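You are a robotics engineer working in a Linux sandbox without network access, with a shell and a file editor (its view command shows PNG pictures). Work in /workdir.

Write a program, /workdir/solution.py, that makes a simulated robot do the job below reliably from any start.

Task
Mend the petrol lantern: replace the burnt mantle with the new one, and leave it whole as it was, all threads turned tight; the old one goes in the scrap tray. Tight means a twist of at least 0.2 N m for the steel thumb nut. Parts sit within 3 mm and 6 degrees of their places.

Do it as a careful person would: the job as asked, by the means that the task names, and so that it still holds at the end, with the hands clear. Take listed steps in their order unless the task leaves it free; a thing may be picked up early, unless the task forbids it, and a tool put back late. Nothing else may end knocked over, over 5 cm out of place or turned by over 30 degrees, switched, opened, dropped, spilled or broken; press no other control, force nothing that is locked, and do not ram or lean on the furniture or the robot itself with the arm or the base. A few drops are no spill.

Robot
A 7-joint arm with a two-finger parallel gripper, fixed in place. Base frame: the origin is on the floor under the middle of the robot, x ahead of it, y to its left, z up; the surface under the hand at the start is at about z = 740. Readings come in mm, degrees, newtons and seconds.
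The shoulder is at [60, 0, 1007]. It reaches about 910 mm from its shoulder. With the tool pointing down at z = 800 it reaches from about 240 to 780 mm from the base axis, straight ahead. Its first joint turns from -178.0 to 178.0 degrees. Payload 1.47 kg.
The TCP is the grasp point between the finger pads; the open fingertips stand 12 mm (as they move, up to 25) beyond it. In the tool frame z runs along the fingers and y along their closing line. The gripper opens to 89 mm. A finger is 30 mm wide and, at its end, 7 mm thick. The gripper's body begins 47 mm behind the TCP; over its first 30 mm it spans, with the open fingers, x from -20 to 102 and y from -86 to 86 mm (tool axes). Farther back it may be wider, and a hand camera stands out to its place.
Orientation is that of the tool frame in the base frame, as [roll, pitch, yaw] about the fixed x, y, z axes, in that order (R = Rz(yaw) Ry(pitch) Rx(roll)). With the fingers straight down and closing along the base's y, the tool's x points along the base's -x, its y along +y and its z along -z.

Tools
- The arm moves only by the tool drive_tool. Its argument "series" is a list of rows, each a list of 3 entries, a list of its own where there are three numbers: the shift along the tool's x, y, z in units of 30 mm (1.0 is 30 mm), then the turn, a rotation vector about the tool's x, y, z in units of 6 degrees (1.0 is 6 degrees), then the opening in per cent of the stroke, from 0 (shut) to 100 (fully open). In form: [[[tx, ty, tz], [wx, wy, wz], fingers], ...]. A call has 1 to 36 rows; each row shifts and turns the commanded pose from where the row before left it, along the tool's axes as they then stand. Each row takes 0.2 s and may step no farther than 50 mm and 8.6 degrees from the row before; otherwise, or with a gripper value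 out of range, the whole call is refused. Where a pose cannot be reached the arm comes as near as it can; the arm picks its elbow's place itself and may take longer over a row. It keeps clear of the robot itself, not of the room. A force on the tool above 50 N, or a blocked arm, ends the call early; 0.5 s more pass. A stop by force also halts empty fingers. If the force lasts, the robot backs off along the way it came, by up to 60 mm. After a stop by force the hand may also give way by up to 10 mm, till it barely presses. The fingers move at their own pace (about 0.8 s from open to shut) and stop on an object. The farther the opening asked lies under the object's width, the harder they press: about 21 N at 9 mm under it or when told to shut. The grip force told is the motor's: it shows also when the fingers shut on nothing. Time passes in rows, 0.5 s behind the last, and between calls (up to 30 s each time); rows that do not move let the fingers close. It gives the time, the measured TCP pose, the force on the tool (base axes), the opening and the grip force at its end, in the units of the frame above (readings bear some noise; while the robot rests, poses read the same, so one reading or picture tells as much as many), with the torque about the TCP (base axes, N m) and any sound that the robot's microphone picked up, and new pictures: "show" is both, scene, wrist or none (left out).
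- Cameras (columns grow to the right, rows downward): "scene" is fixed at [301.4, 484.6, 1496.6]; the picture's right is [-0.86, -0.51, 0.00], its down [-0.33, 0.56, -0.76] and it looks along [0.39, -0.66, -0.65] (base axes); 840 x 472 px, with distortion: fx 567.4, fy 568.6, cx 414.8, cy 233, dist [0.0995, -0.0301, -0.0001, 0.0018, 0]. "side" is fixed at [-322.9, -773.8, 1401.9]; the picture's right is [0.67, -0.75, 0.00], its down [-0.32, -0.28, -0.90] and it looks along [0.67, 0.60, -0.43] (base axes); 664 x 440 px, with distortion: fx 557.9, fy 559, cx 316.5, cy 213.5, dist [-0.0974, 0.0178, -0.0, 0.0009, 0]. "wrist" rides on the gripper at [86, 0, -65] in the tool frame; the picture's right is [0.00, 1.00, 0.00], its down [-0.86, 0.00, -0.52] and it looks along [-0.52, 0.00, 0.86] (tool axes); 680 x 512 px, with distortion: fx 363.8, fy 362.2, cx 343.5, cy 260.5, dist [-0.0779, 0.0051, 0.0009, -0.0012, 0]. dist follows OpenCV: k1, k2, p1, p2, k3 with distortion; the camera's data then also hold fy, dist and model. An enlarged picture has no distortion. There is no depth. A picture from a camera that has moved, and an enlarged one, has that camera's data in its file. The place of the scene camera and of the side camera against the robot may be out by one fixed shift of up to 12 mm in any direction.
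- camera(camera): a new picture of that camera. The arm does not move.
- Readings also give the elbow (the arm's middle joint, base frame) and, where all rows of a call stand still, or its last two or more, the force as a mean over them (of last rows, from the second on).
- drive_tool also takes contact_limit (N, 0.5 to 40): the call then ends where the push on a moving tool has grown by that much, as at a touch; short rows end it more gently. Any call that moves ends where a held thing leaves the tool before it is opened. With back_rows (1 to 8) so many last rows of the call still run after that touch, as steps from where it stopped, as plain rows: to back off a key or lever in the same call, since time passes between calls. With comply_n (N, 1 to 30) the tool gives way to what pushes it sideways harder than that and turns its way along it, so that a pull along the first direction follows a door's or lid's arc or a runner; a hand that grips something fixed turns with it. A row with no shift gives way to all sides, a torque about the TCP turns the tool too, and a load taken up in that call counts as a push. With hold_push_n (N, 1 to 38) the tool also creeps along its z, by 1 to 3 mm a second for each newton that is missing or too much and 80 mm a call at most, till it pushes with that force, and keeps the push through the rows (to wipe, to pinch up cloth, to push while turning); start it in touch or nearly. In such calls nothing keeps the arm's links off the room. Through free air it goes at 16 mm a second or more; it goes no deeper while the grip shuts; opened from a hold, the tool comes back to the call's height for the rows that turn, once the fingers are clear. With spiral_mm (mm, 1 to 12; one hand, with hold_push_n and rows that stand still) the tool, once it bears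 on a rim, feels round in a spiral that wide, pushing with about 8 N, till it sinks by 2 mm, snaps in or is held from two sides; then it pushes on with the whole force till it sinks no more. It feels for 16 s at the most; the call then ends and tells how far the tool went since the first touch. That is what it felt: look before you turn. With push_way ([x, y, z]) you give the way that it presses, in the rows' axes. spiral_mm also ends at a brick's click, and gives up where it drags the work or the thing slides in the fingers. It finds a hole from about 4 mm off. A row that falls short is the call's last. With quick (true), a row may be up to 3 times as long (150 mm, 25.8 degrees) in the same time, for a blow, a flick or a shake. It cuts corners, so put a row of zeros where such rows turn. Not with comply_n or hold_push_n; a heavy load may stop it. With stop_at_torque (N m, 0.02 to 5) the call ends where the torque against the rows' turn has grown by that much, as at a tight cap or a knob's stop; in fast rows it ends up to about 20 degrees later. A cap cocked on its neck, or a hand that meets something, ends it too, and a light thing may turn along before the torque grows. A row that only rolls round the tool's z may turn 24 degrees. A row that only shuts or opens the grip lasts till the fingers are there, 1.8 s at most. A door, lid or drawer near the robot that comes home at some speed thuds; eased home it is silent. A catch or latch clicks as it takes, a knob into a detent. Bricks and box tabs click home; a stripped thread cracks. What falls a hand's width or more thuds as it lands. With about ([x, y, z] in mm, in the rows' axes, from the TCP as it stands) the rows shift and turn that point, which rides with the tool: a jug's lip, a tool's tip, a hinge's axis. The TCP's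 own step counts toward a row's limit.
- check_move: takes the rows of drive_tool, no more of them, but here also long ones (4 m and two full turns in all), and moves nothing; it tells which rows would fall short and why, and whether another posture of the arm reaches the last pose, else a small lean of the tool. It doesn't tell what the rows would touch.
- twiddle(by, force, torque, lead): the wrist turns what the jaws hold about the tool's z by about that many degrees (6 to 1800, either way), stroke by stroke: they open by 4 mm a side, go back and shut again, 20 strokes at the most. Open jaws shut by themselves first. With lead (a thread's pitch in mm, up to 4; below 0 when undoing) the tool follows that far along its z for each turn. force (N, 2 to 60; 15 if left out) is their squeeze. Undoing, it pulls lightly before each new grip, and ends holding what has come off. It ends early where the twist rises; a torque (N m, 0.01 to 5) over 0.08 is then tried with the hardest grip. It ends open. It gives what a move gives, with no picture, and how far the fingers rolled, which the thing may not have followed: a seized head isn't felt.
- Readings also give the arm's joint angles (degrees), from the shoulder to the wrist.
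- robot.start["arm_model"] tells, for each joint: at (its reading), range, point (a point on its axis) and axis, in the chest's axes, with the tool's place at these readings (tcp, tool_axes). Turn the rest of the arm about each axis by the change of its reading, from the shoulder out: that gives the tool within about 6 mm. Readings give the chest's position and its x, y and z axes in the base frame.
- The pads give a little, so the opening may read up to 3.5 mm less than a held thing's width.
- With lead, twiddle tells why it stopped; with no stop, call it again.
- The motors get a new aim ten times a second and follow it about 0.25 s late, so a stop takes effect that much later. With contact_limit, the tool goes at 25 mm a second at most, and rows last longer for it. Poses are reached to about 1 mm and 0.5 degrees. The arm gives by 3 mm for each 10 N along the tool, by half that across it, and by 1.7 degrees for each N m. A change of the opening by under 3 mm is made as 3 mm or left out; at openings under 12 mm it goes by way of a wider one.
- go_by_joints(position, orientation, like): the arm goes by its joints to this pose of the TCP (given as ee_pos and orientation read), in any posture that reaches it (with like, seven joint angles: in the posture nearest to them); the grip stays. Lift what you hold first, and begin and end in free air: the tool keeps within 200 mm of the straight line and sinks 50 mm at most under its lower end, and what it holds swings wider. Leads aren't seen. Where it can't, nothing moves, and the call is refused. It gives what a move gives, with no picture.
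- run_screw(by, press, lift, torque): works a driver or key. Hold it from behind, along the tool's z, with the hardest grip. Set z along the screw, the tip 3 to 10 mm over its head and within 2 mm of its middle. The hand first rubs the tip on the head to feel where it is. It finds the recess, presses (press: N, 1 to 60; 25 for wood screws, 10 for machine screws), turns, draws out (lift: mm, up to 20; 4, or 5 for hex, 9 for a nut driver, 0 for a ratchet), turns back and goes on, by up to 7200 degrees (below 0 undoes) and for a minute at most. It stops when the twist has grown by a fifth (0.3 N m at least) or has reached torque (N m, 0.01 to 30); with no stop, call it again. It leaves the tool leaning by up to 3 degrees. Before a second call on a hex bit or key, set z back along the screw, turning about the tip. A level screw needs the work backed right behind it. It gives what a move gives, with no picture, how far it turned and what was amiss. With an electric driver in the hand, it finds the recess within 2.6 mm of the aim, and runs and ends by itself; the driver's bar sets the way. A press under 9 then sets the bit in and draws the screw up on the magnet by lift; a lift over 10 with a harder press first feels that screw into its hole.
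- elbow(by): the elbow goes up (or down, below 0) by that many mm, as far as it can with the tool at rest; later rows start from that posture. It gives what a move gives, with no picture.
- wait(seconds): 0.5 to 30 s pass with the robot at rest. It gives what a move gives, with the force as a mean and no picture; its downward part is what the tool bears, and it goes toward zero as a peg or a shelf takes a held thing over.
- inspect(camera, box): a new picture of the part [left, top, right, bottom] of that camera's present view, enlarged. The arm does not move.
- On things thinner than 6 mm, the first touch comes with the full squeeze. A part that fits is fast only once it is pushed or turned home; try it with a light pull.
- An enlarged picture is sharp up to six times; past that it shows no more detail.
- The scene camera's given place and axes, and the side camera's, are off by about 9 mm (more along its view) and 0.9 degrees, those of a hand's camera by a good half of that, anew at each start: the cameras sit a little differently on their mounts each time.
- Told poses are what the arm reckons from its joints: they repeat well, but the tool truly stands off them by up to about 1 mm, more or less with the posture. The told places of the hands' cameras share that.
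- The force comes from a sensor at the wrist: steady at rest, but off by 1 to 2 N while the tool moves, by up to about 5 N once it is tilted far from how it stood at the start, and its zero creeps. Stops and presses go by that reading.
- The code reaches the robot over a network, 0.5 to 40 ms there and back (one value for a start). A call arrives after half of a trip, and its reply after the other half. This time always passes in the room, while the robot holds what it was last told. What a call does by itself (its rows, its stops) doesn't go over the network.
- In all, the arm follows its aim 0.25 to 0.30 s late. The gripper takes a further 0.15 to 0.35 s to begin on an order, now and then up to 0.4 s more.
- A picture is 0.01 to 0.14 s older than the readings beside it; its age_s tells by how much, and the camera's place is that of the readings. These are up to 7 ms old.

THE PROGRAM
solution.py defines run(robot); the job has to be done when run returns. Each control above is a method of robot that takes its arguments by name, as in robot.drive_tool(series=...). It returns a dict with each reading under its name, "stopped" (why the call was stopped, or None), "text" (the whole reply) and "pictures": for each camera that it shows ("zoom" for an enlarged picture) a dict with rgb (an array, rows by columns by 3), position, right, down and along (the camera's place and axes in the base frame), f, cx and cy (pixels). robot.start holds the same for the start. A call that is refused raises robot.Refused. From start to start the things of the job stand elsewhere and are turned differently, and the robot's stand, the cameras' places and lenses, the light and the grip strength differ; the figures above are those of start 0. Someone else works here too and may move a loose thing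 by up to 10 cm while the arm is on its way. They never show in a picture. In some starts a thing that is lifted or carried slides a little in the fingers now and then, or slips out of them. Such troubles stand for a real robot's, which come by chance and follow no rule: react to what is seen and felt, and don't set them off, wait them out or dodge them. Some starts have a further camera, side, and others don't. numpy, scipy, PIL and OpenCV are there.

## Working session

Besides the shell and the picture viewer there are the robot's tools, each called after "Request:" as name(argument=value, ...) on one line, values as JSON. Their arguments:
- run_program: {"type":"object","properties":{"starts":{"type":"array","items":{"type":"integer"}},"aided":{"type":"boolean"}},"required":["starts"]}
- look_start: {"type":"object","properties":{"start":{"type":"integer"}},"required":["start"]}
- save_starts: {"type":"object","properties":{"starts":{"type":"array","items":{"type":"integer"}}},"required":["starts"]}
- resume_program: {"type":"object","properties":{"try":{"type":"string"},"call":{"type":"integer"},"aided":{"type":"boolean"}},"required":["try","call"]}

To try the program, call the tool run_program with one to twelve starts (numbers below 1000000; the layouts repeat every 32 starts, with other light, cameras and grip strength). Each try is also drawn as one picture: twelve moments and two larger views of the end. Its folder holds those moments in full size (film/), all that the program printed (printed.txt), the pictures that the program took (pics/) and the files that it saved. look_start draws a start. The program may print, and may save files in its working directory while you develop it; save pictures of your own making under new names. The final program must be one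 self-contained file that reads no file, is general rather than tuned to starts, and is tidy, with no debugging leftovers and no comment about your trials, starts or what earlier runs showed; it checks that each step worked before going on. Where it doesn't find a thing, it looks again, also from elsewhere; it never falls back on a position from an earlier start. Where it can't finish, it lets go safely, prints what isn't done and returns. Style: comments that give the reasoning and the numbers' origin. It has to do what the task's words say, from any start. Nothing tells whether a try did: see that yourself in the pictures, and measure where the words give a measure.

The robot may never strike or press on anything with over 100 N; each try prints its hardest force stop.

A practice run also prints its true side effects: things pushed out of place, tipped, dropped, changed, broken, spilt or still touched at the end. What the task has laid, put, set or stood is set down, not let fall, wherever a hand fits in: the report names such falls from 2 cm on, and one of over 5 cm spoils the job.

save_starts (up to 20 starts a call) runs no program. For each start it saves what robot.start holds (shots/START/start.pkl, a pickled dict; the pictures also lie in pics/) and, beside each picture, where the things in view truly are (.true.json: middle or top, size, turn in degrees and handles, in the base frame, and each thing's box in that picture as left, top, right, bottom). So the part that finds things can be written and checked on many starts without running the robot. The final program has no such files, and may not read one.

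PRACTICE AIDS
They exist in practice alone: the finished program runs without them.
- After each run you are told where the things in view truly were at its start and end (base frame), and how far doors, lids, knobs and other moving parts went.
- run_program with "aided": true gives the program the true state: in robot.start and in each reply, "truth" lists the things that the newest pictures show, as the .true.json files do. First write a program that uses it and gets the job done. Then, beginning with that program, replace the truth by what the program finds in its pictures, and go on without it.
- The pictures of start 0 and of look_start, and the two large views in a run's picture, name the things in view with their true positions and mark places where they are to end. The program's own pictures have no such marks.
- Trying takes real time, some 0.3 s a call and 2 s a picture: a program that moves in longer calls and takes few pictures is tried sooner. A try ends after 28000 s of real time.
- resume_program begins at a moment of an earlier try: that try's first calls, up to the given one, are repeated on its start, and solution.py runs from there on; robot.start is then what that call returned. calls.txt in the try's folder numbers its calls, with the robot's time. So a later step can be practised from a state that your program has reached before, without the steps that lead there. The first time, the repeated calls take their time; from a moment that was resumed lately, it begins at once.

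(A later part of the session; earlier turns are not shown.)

```bash
cd /workdir && sed -n 1,460p src/f_job.py
```

```text
# ---------------------------------------------------------------- the job

@dataclass(eq=False)
class Part:
    """A loose part of the lantern and how it is handled."""
    name: str
    shape: Shape
    colour: object
    radius: float
    height: float
    seat: np.ndarray    # its place on the lantern
    entry: float        # the height over the seat at which it can first touch
    hover: float        # the height over the seat for the last look
    width: float        # between the shut jaws
    opening: float      # of the jaws that go round it
    grip_z: float       # the TCP's height over its foot
    waist: float        # where along its axis it is taken when it is not upright
    leans: tuple        # the angles of its axis from upright at which it can rest on the table
    least: float        # the share of its edges that fits even in a poor view
    fitted: bool = True
    perched: bool = False  # fallen onto the lantern, where it may rest in any pose
    pose: Pose = None      # where it was last seen
    held: Pose = None      # its pose in the tool frame
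    failures: tuple = ()   # the grasps that have failed since it was last held

    @property
    def middle(self):
        return self.middle_at(self.pose)

    def shape_at(self, pose):
        return TIPPED_HOOD if self.shape is HOOD and pose.lean > 90 else self.shape

    def middle_at(self, pose):
        return pose.apply(self.height / 2 * UP)

    def about(self, middle, rot):
        return Pose(middle - self.height / 2 * rot[:, 2], rot)

    def resting(self, place, rot):
        """Its pose on the table with that orientation and with its middle over the place."""
        r, z = self.shape.bodies[0][1].T
        middle = np.max(r * length(rot[:2, 2]) - (z - self.height / 2) * rot[2, 2])
        return self.about(at_height(place, TABLE + middle), rot)


# The fingertips stand 25 beyond the TCP. The grips put them 10 over a nut's foot, where they
# clear the hood as they circle; 12 under the rim of the hood's cap; and about 25 under the tops
# of globe and mantle. A nut is let go where its thread begins, six turns of 1 mm over its seat.
NUT_TURNS = 6
SWEEP = 145  # a stroke turns the last joint from this angle to its opposite; its stops are at 175
TIGHT = 0.2  # N m, as the task asks


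def new_nut(side):
    return Part("nut", NUT, is_grey, 13, 18, np.array([side * POST_X, 0, NUT_Z + NUT_TURNS]), entry=8,
                hover=26, width=24.5, opening=40, grip_z=35.5, waist=12.7, leans=(0, 50, 90, 180), least=0.55)


def new_hood():
    return Part("hood", HOOD, is_red, 66, 48, HOOD_Z * UP, entry=17,
                hover=47, width=42, opening=60, grip_z=52, waist=42, leans=(0, 117, 159), least=0.5)


def new_globe():
    return Part("globe", GLOBE, is_other, 29, 82, PLATE_Z * UP, entry=7,
                hover=75, width=58, opening=78, grip_z=76, waist=55, leans=(0, 90), least=0.38)


def new_mantle(name, colour, fitted):
    return Part(name, MANTLE, colour, 13, 46, BURNER_Z * UP, entry=22,
                hover=44, width=26, opening=46, grip_z=44, waist=27, leans=(0, 90), least=0.5, fitted=fitted)


FIT = 0.4  # the share of its edges at which a shape counts as found


class Job:
    def __init__(self, robot):
        self.robot, self.hand = robot, Hand(robot)
        self.nuts, self.hood, self.globe = [new_nut(-1), new_nut(1)], new_hood(), new_globe()
        self.burnt = new_mantle("burnt mantle", is_dark, fitted=True)
        self.mantle = new_mantle("new mantle", is_white, fitted=False)
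        self.parts = self.nuts + [self.hood, self.globe, self.burnt, self.mantle]
        self.lantern = self.table = self.tray = None
        self.views, self.sightings = [], []
        self.carried, self.spun = np.zeros(3), 0.0  # how far the lantern has been taken from its place

    # ------------------------------------------------------------ looking about

    def look_down_on(self, point, half, z=TRANSIT):
        """A picture from over the point; a tilt of 31 makes the camera look straight down."""
        point = polar(max(radius(point), 300), azimuth(point), point[2])
        rot = tool(azimuth(point), np.clip((radius(point) - 350) / 5, 0, 31))
        self.hand.travel(Pose(overhead(at_height(point, z), rot), rot))
        return self.hand.look(point, half) if half else self.hand.look()

    def overview(self, around):
        """Five views from 440 over the table, each with the tool's pose."""
        views = []
        for offset in (36, 18, 0, -18, -36):
            bearing = azimuth(around) + offset
            goal = Pose(polar(np.clip(radius(around), 480, 620), bearing, 1180), tool(bearing, 31))
            self.hand.travel(goal)
            views.append((self.hand.look(), self.hand.pose))
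        self.hand.wood = np.median([p.tints()[::4, ::4] + p.wood for p, _ in views[1:4]], (0, 1, 2))
        for picture, _ in views:
            picture.wood = self.hand.wood
        return views

    def survey(self):
        """Find the lantern, correct the camera by it, and map the table round it."""
        ahead = polar(550, azimuth(self.hand.pose.pos), TABLE)
        first = [Picture(data) for data in self.robot.start["pictures"].values()]
        guesses = find_colours(first, LANTERN_COLOURS, disc(ahead, 750), 0.1)[:2]
        for guess in guesses + [polar(550, azimuth(ahead) + a, TABLE) for a in (0, 50, -50)]:
            views = self.overview(guess)
            found = find_colours([p for p, _ in views], LANTERN_COLOURS, disc(guess, 500), 0.15)
            if found and apart(found[0], guess) > 120:
                views = self.overview(found[0])
            if found and self.find_lantern(found[0]):
                break
        else:
            raise Trouble("the lantern is not to be seen")
        self.calibrate()
        self.table = Table(self.lantern.pos)
        for picture, pose in views:
            picture.camera = pose @ self.hand.mount
            self.table.add(picture)
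        self.table.clear_round(self.lantern.pos, 100)
        self.views = [p for p, _ in views]

    def lantern_now(self):
        return lantern_shape(self.hood.fitted, [side for side, n in zip((-1, 1), self.nuts) if n.fitted],
                             self.burnt.fitted or self.mantle.fitted)

    def find_lantern(self, near):
        """Look for the lantern from above, whichever way it is turned."""
        picture = self.look_down_on(at_height(near, TABLE + NUT_Z), 130, z=1130)
        before = self.lantern.yaw if self.lantern else azimuth(near) + 90
        poses = [Pose(near, turn((before + a) * UP)) for a in range(-90, 90, 5)]
        share, pose = match(picture, self.lantern_now(), poses, grid(32, 2.5), 2.5, (5, 5, 8, 0, 0, 3))
        if share >= 0.6 * FIT:
            self.lantern = Pose(at_height(pose.pos, TABLE), pose.rot)
        return share >= 0.6 * FIT

    def calibrate(self):
        """The camera sits up to 10 mm off its told place. Seen from four sides the nuts show where."""
        hand, shape, views = self.hand, self.lantern_now(), []
        bearing = azimuth(self.lantern.pos)
        skew = wrap(self.lantern.yaw + 90 - bearing, 180)
        for twist, z in ((-150, 1045), (-30, 1080), (30, 1040), (150, 1070)):
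            rot = tool(bearing + np.clip(skew + twist, -150, 150))
            place = overhead(at_height(self.lantern.pos, z) - 20 * rot[:, 0], rot)
            hand.travel(Pose(at_height(place, z), rot))
            views.append((hand.look(self.lantern.apply(NUT_Z * UP), 110), hand.pose))
        for reach, heights in ((25, (-8, 0, 8)), (4, (0,))):
            self.sightings = []
            for picture, pose in views:
                picture.camera = pose @ hand.mount
                poses = [self.lantern.shifted(z * UP) for z in heights]
                seen = match(picture, shape, poses, grid(reach, 2), 2, (5, 5, 8, 0, 0, 2))[1]
                for side, nut in zip((-1, 1), self.nuts):
                    self.sight_nut(side, picture, pose, seen.apply(at_height(nut.seat, NUT_Z)))
            places = self.adjust_mount()
            line = places[1] - places[-1]
            self.lantern = Pose(at_height(places[-1] + line / 2, TABLE), turn(heading(line) * UP))

    def sight_nut(self, key, picture, pose, near):
        share, nut = match(picture, NUT, [Pose(near)], grid(3, 0.7), 0.7, (5, 5, 5, 0, 0, 0))
        if share >= FIT:
            self.sightings.append((key, pose, picture.camera.inverse().apply(nut.apply(18 * UP))))

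    def adjust_mount(self):
        """The camera's place on the hand at which all rays to the same nut meet on its top."""
        hand, top = self.hand, TABLE + NUT_Z + 18
        keys = sorted({key for key, _, _ in self.sightings})
        if min(sum(key == side for key, _, _ in self.sightings) for side in (-1, 1)) < 2:
            raise Trouble("the nuts are not to be seen")

        def unpack(x):
            mount = Pose(hand.told_mount.pos + x[:3], turn(x[3:6]) @ hand.told_mount.rot)
            return mount, {key: at_height(p, top) for key, p in zip(keys, x[6:].reshape(-1, 2))}

        def misses(x):
            # Each miss is divided by what is to be expected: 0.15 for a ray, and the given
            # 5 mm and 0.5 degrees for the camera.
            mount, places = unpack(x)
            rays = []
            for key, pose, seen in self.sightings:
                p = (pose @ mount).inverse().apply(places[key])
                rays += list(p[:2] - seen[:2] * p[2] / seen[2])
            spacing = apart(places[1], places[-1]) - 2 * POST_X
            return np.r_[np.array(rays) / 0.15, spacing / 0.05, x[:3] / 5, x[3:6] / 0.5]

        first = {key: (pose @ hand.mount).apply(seen)[:2] for key, pose, seen in self.sightings}
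        x = np.r_[np.zeros(6), np.ravel([first[key] for key in keys])]
        for loss in ("linear", "soft_l1"):
            x = least_squares(misses, x, loss=loss, f_scale=2).x
        hand.mount, places = unpack(x)
        return places

    def sight_lantern(self, picture):
        """Correct the lantern's pose from a close view. False if it is not where it was."""
        share, pose = match(picture, self.lantern_now(), [self.lantern], grid(5, 1), 1, (1, 1, 0.3, 0, 0, 1))
        if share >= 0.75 * FIT:
            self.lantern = Pose(at_height(pose.pos, TABLE), pose.rot)
        return share >= 0.75 * FIT

    def seek_lantern(self):
        """The lantern has been moved, or the view was bad: look for it afresh."""
        last = self.lantern.pos
        pictures = [self.look_down_on(last, None, z=1150)]
        pattern = LANTERN_COLOURS if self.hood.fitted else LANTERN_COLOURS[1:]
        if not any(self.find_lantern(p) for p in find_colours(pictures, pattern, disc(last, 200), 0.1) + [last]):
            raise Trouble("the lantern is no longer to be seen")

    def fit_on_table(self, picture, part, last, reach):
        """The best score and pose within reach of the last, in any way in which the part can rest."""
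        middle, scale = part.middle_at(last), picture.scale(last.pos)
        coloured = part.colour(picture.tints()).astype(np.uint8)
        coloured = cv2.dilate(coloured, np.ones((int(20 * scale) | 1,) * 2))
        for other in self.loose(part):
            picture.covered |= picture.beyond(other.shape, other.pose) < 3
        best = 0, last
        for lean in sorted(part.leans, key=lambda lean: abs(lean - last.lean)):
            yaws = range(0, 360, 12) if lean % 180 else range(-90, 90, 6) if part is self.hood else [0]
            poses = [part.resting(middle, turn((last.yaw + a) * UP) @ turn([lean, 0, 0])) for a in yaws]
            step = max(1.0, 2.5 / scale, min(part.radius, 29) / 12 if lean else 0)
            shifts = grid(reach, step)
            middles = part.middle_at(poses[0]) + shifts
            hit, seen = picture.lookup(coloured, picture.project(middles))
            keep = seen & (hit > 0) & (apart(middles, self.lantern.pos) > 70)
            if keep.any() and best[0] < part.least + 0.5:
                freedom = (3, 3, 0.3, *[0.9 * bool(lean % 90)] * 2, 5 * (len(poses) > 1))
                share, pose = match(picture, part.shape_at(poses[0]), poses, shifts[keep], step, freedom)
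                score = share + 0.4 * picture.contrast(part.shape_at(pose), pose)
                if score > best[0] + 0.08:  # another way of resting has to fit clearly better
                    best = score, pose
        return best

    def fit_perched(self, picture, part, poses, reach):
        """The best score and pose near these, free in all directions."""
        frame, step = picture.camera.rot, min(part.radius, 29) / 12
        shifts = grid(reach, step, frame[:, 0], frame[:, 1])
        share, pose = match(picture, part.shape, poses, shifts, step, (4, 4, 6, 6, 6, 6), frame)
        return share + 0.2, pose  # in place of the contrast, which the lantern's colours spoil

    def sight(self, part, reach):
        """Look for the part within reach of its last pose. False if it is not seen."""
        picture = self.hand.look(part.middle, part.radius + reach + 22)
        score, pose = (self.fit_perched(picture, part, [part.pose], reach) if part.perched
                       else self.fit_on_table(picture, part, part.pose, reach))
        if score >= part.least:
            part.pose = pose
        return score >= part.least

    def perches(self, part):
        """Groups of poses in which a part may have stayed on the lantern, and how far off it may be."""
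        seat = self.lantern @ Pose(part.seat)
        spins = range(-24, 25, 8) if part is self.hood else [0]
        for lean in range(0, 91 if part.shape in (GLOBE, MANTLE) else 31, 15):
            rots = [turn(lean * way(a)) @ turn(spin * UP) @ seat.rot for spin in spins
                    for a in np.arange(0, 360, 360 / (1 + int(24 * np.sin(np.radians(lean)))))]
            poses = [part.about(part.middle_at(seat) + z * UP, rot) for z in (-10, 10) for rot in rots]
            yield poses, 45 if part.shape in (GLOBE, MANTLE) else 20
        for nut in self.nuts * (part is self.hood):  # hanging by one ear, whose hole jams at 33
            rots = [turn(a * UP) @ turn([0, droop, 0]) for a in range(0, 360, 6) for droop in (0, 33)]
            yield [Pose(self.lantern.apply(nut.seat) + POST_X * rot[:, 0], rot) for rot in rots], 10

    def finds_on_lantern(self, part):
        """The best fit of each group from above, made exact and scored with a view from aside."""
        middle, half = self.lantern.apply(part.seat + part.height / 2 * UP), 75 + 1.5 * part.radius
        above = self.look_down_on(middle, half)
        self.hand.travel(Pose(at_height(middle, TABLE + 300), self.tool_at_lantern(part)))
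        aside, finds = self.hand.look(middle, half), []
        for poses, far in self.perches(part):
            scores = []
            for picture, reach in ((above, far), (aside, 15), (above, 4), (aside, 4)):
                score, pose = self.fit_perched(picture, part, poses, reach)
                scores, poses = scores + [score], [pose]
            finds.append((np.mean(scores[-2:]), pose, True))
        yield from sorted(finds, key=lambda find: -find[0])

    def finds_on_table(self, part, places):
        """What looks like the part from over these places, scored in an enlarged picture."""
        for place in places:
            if 250 < radius(place) < 950:
                picture = self.look_down_on(place, 170)
                self.table.add(picture)
                picture.cover(self.lantern.apply(np.vstack([ring(74, 0), ring(74, 70), ring(62, 112)])))
                for _ in range(3):
                    score, pose = self.fit_on_table(picture, part, Pose(place), 170)
                    if score < part.least + 0.1:
                        break
                    enlarged = self.hand.look(part.middle_at(pose), part.radius + 45)
                    score, pose = self.fit_on_table(enlarged, part, pose, 10)
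                    # A part that has fallen or been moved lies where the table used to be bare.
                    yield score - 0.15 * bool(part.pose and self.table.at(self.table.to_any, pose.pos) == 0), pose, False
                    picture.cover(part.middle_at(pose) + ring(15, 0))

    def places_to_search(self, part, last):
        """Its last place, those that are no longer bare, and rings round it and round the lantern."""
        yield last
        views = [picture for picture, _ in self.overview(self.lantern.pos)]
        places = self.table.places(self.lantern.pos, 100, 680, 0)
        known = [(other.middle, other.radius + 20, 99) for other in self.loose(part)]
        yield from find_colours(views, [(ring(6, 8, 6), is_other)], places[self.table.gaps(places, known) > 5], 0.6)
        yield from last + ring(170, 0, 6)
        yield from self.lantern.pos + ring(260, 0, 8)

    def seek(self, part, guesses=()):
        """Look for the part until a find is beyond doubt. If none is, the best is taken."""
        last = at_height(part.middle, TABLE) if part.pose else self.lantern.pos
        finds = [self.finds_on_table(part, itertools.chain(guesses, self.places_to_search(part, last)))]
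        if part.pose:
            finds.insert(0 if apart(last, self.lantern.pos) < 100 else 1, self.finds_on_lantern(part))
        # The parts score about 0.45 over their least share, other things at most 0.2.
        best, found = part.least + 0.2, False
        for score, pose, perched in itertools.chain(*finds):
            if score > best:
                best, found, part.pose, part.perched = score, True, pose, perched
            if best >= part.least + 0.3:
                break
        if not found:
            raise Trouble(f"the {part.name} is not to be found")
        # One that slips out over its seat may well fall back into it.
        part.fitted = bool(length(part.pose.pos - self.lantern.apply(part.seat)) < 4 and part.pose.lean < 8)

    def find_mantle(self):
        places = self.table.places(self.lantern.pos, 80, 480, 12)
        self.seek(self.mantle, find_colours(self.views, MANTLE_COLOURS, places, 0.2))
        self.table.clear_round(self.mantle.middle, 28)

    def find_tray(self):
        for attempt in range(3):
            found = find_colours(self.views, TRAY_COLOURS, self.table.places(self.lantern.pos, 110, 480, 40), 0.3)
            if found:
                self.tray = found[0]
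                return
            around = polar(radius(self.lantern.pos), azimuth(self.lantern.pos) + 25 * (-1) ** attempt, TABLE)
            self.views = [p for p, _ in self.overview(around)]
        raise Trouble("the scrap tray is not to be seen")

    # ------------------------------------------------------------ choosing poses

    def loose(self, but):
        return [p for p in self.parts if p.pose and not p.fitted and p is not but]

    def posts(self, but):
        """The lantern and the loose parts as upright cylinders: (place, radius, height)."""
        core = [(76, 95), (60, PLATE_Z), (34, 112), (11, BURNER_Z), (6, 141)]
        core += [(13, 165)] * (self.burnt.fitted or self.mantle.fitted) + [(29, 187)] * self.globe.fitted
        core += [(42, 208), (21, 237)] * self.hood.fitted
        posts = [(self.lantern.pos, r, top) for r, top in core]
        posts += [(self.lantern.apply(nut.seat), 14 if self.hood.fitted else 6, 210) for nut in self.nuts]
        return posts + [(p.middle, max(p.radius, p.height / 2), p.height) for p in self.loose(but)]

    def choose(self, part, poses, dislike):
        """The cost and index of the tool pose with the most room and the least dislike."""
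        costs = self.table.costs(poses, part.opening, self.posts(part)) + dislike
        return costs.min(), costs.argmin()

    def grasps(self, part, pose):
        """The tool poses that could take a loose part, and a dislike for each."""
        options = self.grasps_from_top(part, pose) if pose.lean < (60 if part.perched else 30) else []
        options += self.grasps_from_side(part, pose) if pose.lean >= 30 else []
        # Next to another thing the fingers may have to take it with their edges.
        options = [(grasp.shifted(x * unit(grasp.rot[:, 0] * [1, 1, 0])), dislike + abs(x))
                   for grasp, dislike in options for x in (0, -7, 7)]
        return [grasp for grasp, _ in options], np.array([dislike for _, dislike in options])

    def grasps_from_top(self, part, pose):
        lean = swing_onto(UP, pose.rot[:, 2])
        ears, options = heading(lean.T @ pose.rot[:, 0]), []
        yaws = ears + np.array([-90, 90]) if part is self.hood else np.arange(0, 360, 12)
        for yaw, tilt in itertools.product(yaws, (-24, -12, 0, 8, 16, 24, 32, 40, 48)):
            # The middle of the pads, 10 beyond the TCP, stays at the same place on the part.
            rot = lean @ tool(yaw, tilt)
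            options.append((Pose(pose.apply((part.grip_z - 10) * UP) - 10 * rot[:, 2], rot),
                            4 * bool(tilt) + abs(tilt) / 8 + abs(wrap(yaw - azimuth(pose.pos))) / 200))
        return options

    def grasps_from_side(self, part, pose):
        """Tilted towards its foot, the hand can stand a lying part up by swinging back to -30.
        One that is upside down gets onto its side that way. Other grasps only serve to take it to
        a better place; so does that of a nut by its faces, for when it has rolled against something.
        """
        axis, upside_down, options = heading(pose.rot[:, 2]), pose.lean > 170, []
        sides = {NUT: (0, 90, 180, 270), HOOD: (180,)}.get(part.shape, (0, 180))
        for skew in range(0, 360, 15) if upside_down else [a + b for a in sides for b in (-14, 0, 14)]:
            askew = 0 if upside_down else abs(wrap(skew, 180))
            waist = part.middle_at(pose) if askew > 45 else pose.apply(part.waist * UP)
            for tilt in (-28, -15, 0, 15, 30, 40, 48, 60):
                # The pads' lowest corner takes it, and stays 2.5 or more over the table.
                rot = tool(axis + skew, tilt)
                grasp = Pose(waist - rot @ [-10 * np.sin(np.radians(tilt)), 0, 18.5], rot)
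                grasp = grasp.shifted(max(TABLE + 2.5 - grasp.apply(FINGERTIP)[:, 2].min(), 0) * UP)
                helps = not askew and (tilt == 60 if pose.lean > 100 else -rot[:, 2] @ pose.rot[:, 2] > 0.85)
                dislike = 8 + abs(tilt) / 15 + min(askew / 4, 6)
                options.append((grasp, 2 * (tilt < 0) if helps and part is not self.burnt else dislike))
        return options

    def free_spots(self, part):
        """Places on the bare table, and a dislike for those near its edges or near other things."""
        bearing = azimuth(self.lantern.pos)
        spots = np.array([polar(r, bearing + a, TABLE) for r in range(340, 600, 30) for a in range(-68, 69, 4)])
        room = self.table.gaps(spots, self.posts(part)) - part.radius
        margin = self.table.at(self.table.to_wide, spots) - part.radius
        dislike = np.maximum(55 - room, 0) / 4 + np.maximum(110 - margin, 0) / 15
        best = np.argsort(dislike + apart(spots, self.hand.pose.pos) / 100)
        best = best[(room[best] > 15) & (margin[best] > 25)][:60]
        return spots[best], dislike[best]

    # ------------------------------------------------------------ taking and setting down

    def close_on(self, part):
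        """Shut the jaws and check by their width that the part is between them."""
        self.hand.grip(0)
        if not min(part.width, part.height) - 4 < self.hand.width < part.width + 4:
            self.hand.grip(part.opening)
            return False
        part.held = self.hand.pose.inverse() @ part.pose
        return True

    def go_round(self, part, grasp):
        """From the waiting place bring the open jaws round the part. False if that fails."""
        hand, away = self.hand, back_off(grasp.rot)
        # One look on the way in and one with the jaws round it, in case it has been moved.
        for reach, within in ((20, 12), (6, 4 + 3 * part.perched)):
            before = part.pose
            if not self.sight(part, reach) or length(part.pose.rot[:, 2] - before.rot[:, 2]) > 0.2:
                return False
            moved = part.middle - part.middle_at(before)
            if length(moved) > within:
                return False
            spin = wrap(part.pose.yaw - before.yaw, 180) if part is self.hood else 0
            grasp = Pose(grasp.pos + moved, turn(spin * UP) @ grasp.rot)
            if reach == 20:
                hand.settle(grasp.shifted(away), 1)
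                if hand.move(grasp, 5, contact_limit=4):
                    # With the fingertips on something next to it, the pads may still reach it.
                    return length(hand.pose.pos - grasp.pos) < 4
        hand.settle(grasp, 0.6)
        return True

    def try_grasp(self, part, grasp):
        hand, away = self.hand, back_off(grasp.rot)
        hand.rise()
        hand.grip(part.opening)
        hand.travel(grasp.shifted(away))
        if self.go_round(part, grasp) and self.close_on(part):
            self.measure_grasp(part)
            if not part.perched:
                hand.load = part
                hand.shift(away, 10)
                return True
            # The globe may hang over the mantle, and is then drawn partly along its axis.
            hanging = part is self.globe and part.pose.lean < 60
```

```bash
cd /workdir && sed -n '461,$p' src/f_job.py
```

```text
            if self.draw_out(part, 90 * unit(UP + hanging * part.pose.rot[:, 2])):
                return True
        hand.move(Pose(grasp.pos + away, hand.aim.rot), 15)
        return False

    def pick_up(self, part):
        """Take a loose part, with another grasp than those that failed. False if this one fails too."""
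        poses, dislike = self.grasps(part, part.pose)
        for failed in part.failures:
            dislike += [20 * (length(p.pos - failed.pos) < 6 and length(turn_of(failed.rot.T @ p.rot)) < 20)
                        for p in poses]
        cost, i = self.choose(part, poses, dislike)
        if not np.isfinite(cost):
            raise Trouble(f"the {part.name} lies where the hand cannot get at it")
        taken = self.try_grasp(part, poses[i])
        part.failures = () if taken else (*part.failures, poses[i])
        return taken

    def draw_out(self, part, by):
        """Lift the gripped part. If it sticks, put it back and let go."""
        hand, start = self.hand, self.hand.pose
        hand.load = part
        # 12 N is less than the lantern weighs, so a part that sticks does not lift it.
        if hand.shift(by, np.clip(length(by) / 10, 2.5, 5), contact_limit=12):
            if length(hand.pose.pos - start.pos) < 0.7 * length(by):
                hand.move(start, 5)
                self.release(part)
                return False
        part.fitted = part.perched = False
        return True

    def measure_grasp(self, part):
        """The part still rests where it was, so one picture tells how the jaws have shifted it."""
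        hand, pose = self.hand, part.pose
        picture = hand.look(part.middle, part.radius + 22)
        axis, across, waist = pose.rot[:, 2], hand.pose.rot[:, 1], pose.apply(part.waist * UP)
        between = (axis @ across) * across  # the jaws square it up, by its side or by its faces
        rot = swing_onto(axis, unit(max(axis - between, between, key=length))) @ pose.rot
        centred = Pose(waist - across * hand.pose.inverse().apply(waist)[1] - part.waist * rot[:, 2], rot)
        spin = 2 if part is self.hood or 30 < pose.lean < 170 else 0
        freedom = (2, 2, 2, 3, 3, 3) if part.perched else (1, 1, 0.2, 0, 0, spin)
        share, pose = match(picture, part.shape_at(pose), [centred], grid(2.5, 0.5), 0.5, freedom)
        part.held = hand.pose.inverse() @ (pose if share >= 0.75 * FIT else centred)

    def lower(self, depth, limit):
        """Go down until something is touched; slowly, since a stop comes 0.25 s late."""
        return self.hand.shift(-depth * UP, 1.2, contact_limit=limit)

    def release(self, part):
        self.hand.load = None
        part.pose = self.hand.pose @ part.held
        self.hand.grip(part.opening)

    def set_down(self, part, goal):
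        """From the waiting place go down to goal until the part stands, and let go of it."""
        hand = self.hand
        hand.settle(goal.shifted(back_off(goal.rot)), 2)
        touched = hand.move(goal.shifted(14 * UP), 5, contact_limit=4) or self.lower(20, 3)
        # A part that has slid up in the fingers stands lower than reckoned.
        if not touched and hand.pose.pos[2] > TABLE + 34:
            self.lower(hand.pose.pos[2] - TABLE - 30, 3)
        self.release(part)
        hand.move(hand.pose.shifted(back_off(goal.rot)), 15)

    def held_at_lean(self, part, lean):
        """The held part's orientation at that lean, if tilting the hand can give it, else None.

        The camera must stay over the table, and the fingers may reach at most 6 under the part.
        The hood's wide foot rights it from a lean of 30.
        """
        tilts = np.arange(-32, 63)
        poses = [part.resting(UP, tool(0, tilt) @ part.held.rot) for tilt in tilts]
        pose = poses[np.argmin([abs(p.lean - lean) for p in poses] + np.abs(tilts) / 100)]
        clear = (pose @ part.held.inverse()).apply(FINGERTIP)[:, 2].min() > TABLE - 6
        return pose.rot if clear and abs(pose.lean - lean) < (30 if part is self.hood else 10) else None

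    def park(self, part):
        """Set the held part on a free spot, as nearly upright as this grasp allows. If it is
        left lying, then the way round that lets the next grasp stand it up."""
        hand = self.hand
        spots, crowded = self.free_spots(part)
        for lean in part.leans:
            rot = self.held_at_lean(part, lean)
            if rot is None or not len(spots):
                continue
            rests = [part.resting(spot, turn(a * UP) @ rot) for spot in spots for a in range(0, 360, 20)]
            poses = [rest @ part.held.inverse() for rest in rests]
            dislike = np.repeat(crowded, 18) + [
                apart(p.pos, hand.pose.pos) / 100 + abs(wrap(tool_yaw(p.rot) - tool_yaw(hand.pose.rot))) / 200
                for p in poses]
            if lean:
                grasps, dislikes = self.grasps(part, rests[0])
                again = rests[0].inverse() @ grasps[dislikes.argmin()]
                dislike += self.table.costs([rest @ again for rest in rests], part.opening, self.posts(part))
            cost, i = self.choose(part, poses, dislike)
            if np.isfinite(cost):
                hand.travel(poses[i].shifted(back_off(poses[i].rot)))
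                self.set_down(part, poses[i])
                part.pose = Pose(at_height(part.pose.pos, rests[i].pos[2]), rests[i].rot)
                return True
        raise Trouble(f"there is no room to set the {part.name} down")

    # ------------------------------------------------------------ work on the lantern

    def tool_at_lantern(self, part):
        """The hood is held with the jaws along its ears. For the rest the jaws pass between the
        posts, turned 35 off square so that the near stud does not hide the burner."""
        offsets = (-90, 90) if part is self.hood else (-145, -35, 35, 145)
        bearing = azimuth(self.lantern.pos)
        return tool(min(self.lantern.yaw + np.array(offsets), key=lambda y: abs(wrap(y - bearing))))

    def reach_into_lantern(self, part, seat, clear, tilt=0):
        """Bring the open jaws round a part of the lantern, after a look from clear above it."""
        hand = self.hand
        for attempt in range(4):
            rot = self.tool_at_lantern(part) if not tilt else tool(azimuth(self.lantern.pos), tilt)
            hand.grip(part.opening)
            hand.travel(Pose(self.lantern.apply(seat) + (part.grip_z + clear) * UP, rot))
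            if not self.sight_lantern(hand.look(self.lantern.apply(160 * UP), 100)):
                self.seek_lantern()
                continue
            part.pose = self.lantern @ Pose(seat)
            grasp = Pose(part.pose.apply(part.grip_z * UP), rot)
            hand.settle(grasp.shifted(clear * UP), 0.8)
            if not hand.move(grasp, 5, contact_limit=4):
                hand.settle(grasp, 0.6)
                return
            hand.move(grasp.shifted(clear * UP), 15)
        raise Trouble(f"the jaws do not get round the {part.name}")

    def carry_lantern(self, shift, spin):
        """Lift the whole lantern by its cap, and set it down shifted and turned that much."""
        hand = self.hand
        tilt = np.clip((max(radius(self.lantern.pos), radius(self.lantern.pos + shift)) - 620) / 4, 1, 35)
        self.reach_into_lantern(self.hood, self.hood.seat - 2 * UP, 45, tilt)
        before = self.lantern
        if self.close_on(self.hood):
            start, hand.load = hand.pose, self.hood
            try:
                # Its 16 N bend the arm by 8 mm, so it hangs free only after more than that.
                hand.shift(13 * UP, 2)
                hand.move(Pose(hand.pose.pos + shift, turn(spin * UP) @ start.rot), 8)
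                hand.shift((start.pos[2] - hand.pose.pos[2] - 1) * UP, 2, contact_limit=25)
            except Dropped:
                print("The lantern slipped out of the fingers.")
            after = hand.pose @ start.inverse() @ before
            self.lantern = Pose(at_height(after.pos, TABLE), turn(after.yaw * UP))
            self.release(self.hood)
        hand.shift(45 * UP, 15)
        if not self.sight_lantern(hand.look(self.lantern.apply(160 * UP), 100)):
            self.seek_lantern()
        self.carried += self.lantern.pos - before.pos
        self.spun += wrap(self.lantern.yaw - before.yaw)

    def draw_lantern_near(self):
        """The nuts are turned with the tool upright, which the arm can do out to a radius of 662,
        and the globe is lifted out to 635. A lantern beyond that is brought in for the time."""
        for attempt in range(4):
            bearing, r = azimuth(self.lantern.pos), radius(self.lantern.pos)
            if r < 640 and max(radius(self.lantern.apply(nut.seat)) for nut in self.nuts) < 666:
                return
            skew = wrap(self.lantern.yaw + 90 - bearing, 180)
            spin = 0 if attempt else -np.clip(skew, -20, 20)
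            inward = r - min(633, 660 - POST_X * abs(np.sin(np.radians(skew + spin))))
            self.carry_lantern(-inward * way(bearing), spin)
        raise Trouble("the lantern could not be brought within reach")

    def put_lantern_back(self):
        for attempt in range(2):
            if length(self.carried) > 10 or abs(self.spun) > 8:
                self.carry_lantern(-self.carried, -self.spun)

    def lift_out(self, part):
        """Draw the gripped part straight up, clear of what it sat on."""
        if not self.draw_out(part, (part.entry + 4) * UP):
            return False
        self.hand.shift((part.hover - part.entry - 4) * UP, 15)
        return True

    def lift_off(self, part):
        for attempt in range(3):
            self.reach_into_lantern(part, part.seat, 45)
            if self.close_on(part) and self.lift_out(part):
                return
            self.hand.shift(45 * UP, 15)
        raise Trouble(f"the {part.name} does not come off")

    def bring(self, part, put):
        """Take the part from wherever it is and call put, which is False if the grasp does not suit."""
        for attempt in range(12):
            try:
                if part.fitted:
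                    self.unscrew(part) if part.shape is NUT else self.lift_off(part)
                elif not self.pick_up(part):
                    self.seek(part)
                    continue
                if put(part):
                    return
                self.park(part)
            except Dropped:
                print(f"The {part.name} slipped out of the fingers.")
                part.fitted = False
                self.hand.rise()
                self.hand.grip(part.opening)
                self.seek(part)
        raise Trouble(f"the {part.name} could not be brought to its place")

    def scrap(self, part):
        """Set the held part down in the middle of the tray, after a look whether that is still there."""
        hand = self.hand
        for _ in range(3):
            rot = hand.pose.rot @ part.held.rot
            rests = [part.resting(self.tray, turn(a * UP) @ rot).shifted(4 * UP) for a in range(0, 360, 15)]
            poses = [rest @ part.held.inverse() for rest in rests]
            poses = [Pose(p.pos, p.rot @ turn([0, tilt, 0])) for tilt in (0, 10, 20, 30) for p in poses]
            self.table.clear_round(self.tray, 50)
            cost, i = self.choose(part, poses, np.repeat([0, 2, 3, 4], len(rests)))
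            if not np.isfinite(cost):
                return False
            hand.travel(poses[i].shifted(back_off(poses[i].rot)))
            found = find_colours([hand.look()], TRAY_COLOURS, disc(self.tray, 130), 0.3)
            if found and apart(found[0], self.tray) < 18:
                self.set_down(part, poses[i])
                return True
            self.views = [self.look_down_on(self.tray, None, z=1100)]
            self.find_tray()
        raise Trouble("the scrap tray does not stay in sight")

    def measure_held(self, part, picture):
        """See whether the part has slid or swung in the jaws, and mask it for the lantern's fit."""
        hand = self.hand
        pose = hand.pose @ part.held
        share = refine(picture, part.shape, pose, (0.1, 0.1, 0.1, 0, 0, 0), reaches=(0.4,))[0]
        x, y, z = hand.pose.rot.T
        pad = hand.pose.apply(10 * UP)
        turns = [turn(a * y) @ turn(b * z) for a in range(-24, 25, 4)
                 for b in (range(-15, 16, 3) if part is self.hood else [0])]
        swung = [Pose(pad + t @ (pose.pos - pad), t @ pose.rot) for t in turns]
        freedom = (2, 0.3, 2, 2 if part is self.hood else 0.3, 3, 2 if part is self.hood else 0)
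        free_share, free = match(picture, part.shape, swung, grid(14, 1.2, x, z), 1.2, freedom, hand.pose.rot)
        if free_share > share + 0.1:
            share, pose = free_share, free
            part.held = hand.pose.inverse() @ pose
        if not part.shape.glass:
            picture.covered |= picture.beyond(part.shape, pose) < 0.7
        return share >= 0.75 * FIT

    def goal_for(self, part, height):
        """The tool pose that holds the part upright, that high over its seat."""
        hand = self.hand
        now = hand.pose @ part.held
        lean = swing_onto(now.rot[:, 2], UP)
        if part is self.hood:
            spin = wrap(self.lantern.yaw - heading(lean @ now.rot[:, 0]))
        else:
            spin = wrap(tool_yaw(self.tool_at_lantern(part)) - tool_yaw(lean @ hand.pose.rot))
        seat = Pose(self.lantern.apply(part.seat + height * UP), turn(spin * UP) @ lean @ now.rot)
        return seat @ part.held.inverse()

    def insert(self, part):
        """Put the held part on its seat and let go. False if it has to be gripped anew."""
        hand = self.hand
        if part.held.rot[2, 2] > -0.99:  # only a grasp from straight above fits between the posts
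            return False
        hand.travel(self.goal_for(part, part.hover))
        # If it lands on an edge, the next tries aim a little to each side.
        for aside in [np.zeros(3)] * 2 + list(ring(1.0, 0, 4)) + list(ring(1.8, 0, 6)):
            picture = hand.look(self.lantern.apply(part.seat + (part.hover + 10) * UP), part.radius + 50)
            if not self.measure_held(part, picture) or (hand.pose @ part.held).lean > 15:
                return False
            if not self.sight_lantern(picture):
                self.seek_lantern()
                hand.travel(self.goal_for(part, part.hover))
                continue
            goal = self.goal_for(part, 0).shifted(aside)
            hand.settle(goal.shifted(part.hover * UP), 0.8)
            if not hand.move(goal.shifted((part.entry + 4) * UP), 5, contact_limit=4):
                self.lower(part.entry + 10, 6)
            if hand.pose.pos[2] - goal.pos[2] < 3:
                self.release(part)
                part.fitted = True
                if part.shape is not NUT:
                    hand.shift(45 * UP, 15)
                return True
            hand.move(goal.shifted(part.hover * UP), 10)
        return False

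    # ------------------------------------------------------------ the nuts

    def centre_on(self, nut, joint):
        """Open, bring the last joint to that angle and grip the nut anew, right on its axis.

        Off its axis, the turning hand would walk the lantern across the table.
        Returns how far the nut stands over its tightened place.
        """
        hand = self.hand
        for attempt in range(3):
            hand.grip(32)  # any wider, and the circling fingers would brush the hood's cap
            hand.roll(joint - hand.last_joint)
            # Its close rims allow false fits, so the best of three heights is taken.
            picture = hand.look(nut.middle, 35)
            share, pose = max((match(picture, NUT, [nut.pose.shifted(z * UP)], grid(4, 0.7), 0.7,
                                     (2, 2, 2, 0, 0, 0)) for z in (-1.5, 0, 1.5)), key=lambda fit: fit[0])
            if share >= FIT:
                nut.pose = pose
                hand.settle(Pose(pose.apply(nut.grip_z * UP), tool(tool_yaw(hand.pose.rot))))
                if self.close_on(nut):
                    return pose.pos[2] - TABLE - NUT_Z
            hand.shift(40 * UP, 10)
            self.reach_into_lantern(nut, at_height(nut.seat, nut.pose.pos[2] - TABLE), 40)
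        raise Trouble("a nut is not between the jaws")

    def sight_nut_in_jaws(self, nut):
        """Two views half a turn apart correct the camera just where held parts are seen."""
        hand = self.hand
        hand.grip(32)
        for joint in (-30, 150):
            hand.roll(joint - hand.last_joint)
            self.sight_nut(2 + self.nuts.index(nut), hand.look(nut.middle, 35), hand.pose, nut.pose.pos)
        self.adjust_mount()

    def unscrew(self, nut):
        hand = self.hand
        untouched = nut.pose is None
        self.reach_into_lantern(nut, nut.seat - untouched * NUT_TURNS * UP, 40)
        if untouched:
            self.sight_nut_in_jaws(nut)
        for _ in range(20):
            height = self.centre_on(nut, SWEEP)
            hand.roll(-2 * SWEEP)
            if height + 2 * SWEEP / 360 > NUT_TURNS - 0.5:
                # A light pull tells whether the thread has let go.
                start = hand.aim
                if hand.shift(3 * UP, 0.6, contact_limit=3):
                    hand.move(start)
                elif self.lift_out(nut):
                    return
        raise Trouble("a nut does not come off")

    def screw_on(self, nut):
        hand = self.hand
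        self.bring(nut, self.insert)
        for _ in range(16):
            height = self.centre_on(nut, -SWEEP)
            if height > NUT_TURNS - 1.5:
                hand.shift(-1.2 * UP, 1.2)  # about 3 N, so that the thread takes
            if hand.roll(2 * SWEEP, stop_at_torque=0.12) and height < 2:
                break
        else:
            raise Trouble("a nut does not run down its stud")
        twist = next((t for t in map(self.tighten, [nut] * 3) if t >= TIGHT + 0.01), None)
        hand.grip(32)
        hand.shift(40 * UP, 15)
        if twist is None:
            raise Trouble(f"the jaws slip round a nut before it has {TIGHT} N m")
        print(f"A nut is tightened with {twist:.2f} N m.")

    def tighten(self, nut):
        """Turn on in small steps, and return the greatest twist read.

        The seated nut gains 0.01 N m a degree. The jaws slip over its knurl every 30 degrees, at
        0.24 N m or more by their strength, and each such slip takes it a little farther.
        """
        hand, most = self.hand, 0
        self.centre_on(nut, -90)
        for _ in range(60):
            hand.roll(2.5)
            most = max(most, hand.idle_twist - hand.twist)
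            if most >= 1.4 * TIGHT:
                break
        return most

    def check(self):
        picture = self.look_down_on(self.lantern.apply(NUT_Z * UP), 110, z=1100)
        if not self.sight_lantern(picture):
            raise Trouble("the lantern does not look whole")

    def let_go(self):
        """Set down whatever is held and take the hand out of the way."""
        hand = self.hand
        try:
            if hand.load and not hand.load.fitted:
                self.park(hand.load)
            else:
                hand.load = None
                hand.grip(min(hand.width + 8, STROKE))
            hand.rise()
        except (Trouble, Dropped, self.robot.Refused) as why:
            print(f"The hand could not be cleared: {why}")


def run(robot):
    job = Job(robot)
    steps = [("find the lantern", job.survey),
             ("find the scrap tray", job.find_tray),
             ("find the new mantle", job.find_mantle),
             ("bring the lantern within reach", job.draw_lantern_near),
             ("take the first nut off", lambda: job.bring(job.nuts[0], job.park)),
             ("take the second nut off", lambda: job.bring(job.nuts[1], job.park)),
             ("take the hood off", lambda: job.bring(job.hood, job.park)),
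             ("take the globe off", lambda: job.bring(job.globe, job.park)),
             ("put the burnt mantle in the tray", lambda: job.bring(job.burnt, job.scrap)),
             ("put the new mantle on", lambda: job.bring(job.mantle, job.insert)),
             ("put the globe on", lambda: job.bring(job.globe, job.insert)),
             ("put the hood on", lambda: job.bring(job.hood, job.insert)),
             ("screw the first nut on", lambda: job.screw_on(job.nuts[0])),
             ("screw the second nut on", lambda: job.screw_on(job.nuts[1])),
             ("put the lantern back in its place", job.put_lantern_back),
             ("check the lantern", job.check)]
    for i, (_, step) in enumerate(steps):
        try:
            step()
        except (Trouble, robot.Refused) as why:
            job.let_go()
            print(f"Stopped: {why}. Not done: {'; '.join(name for name, _ in steps[i:])}.")
            return
    print("The lantern is mended.")
```

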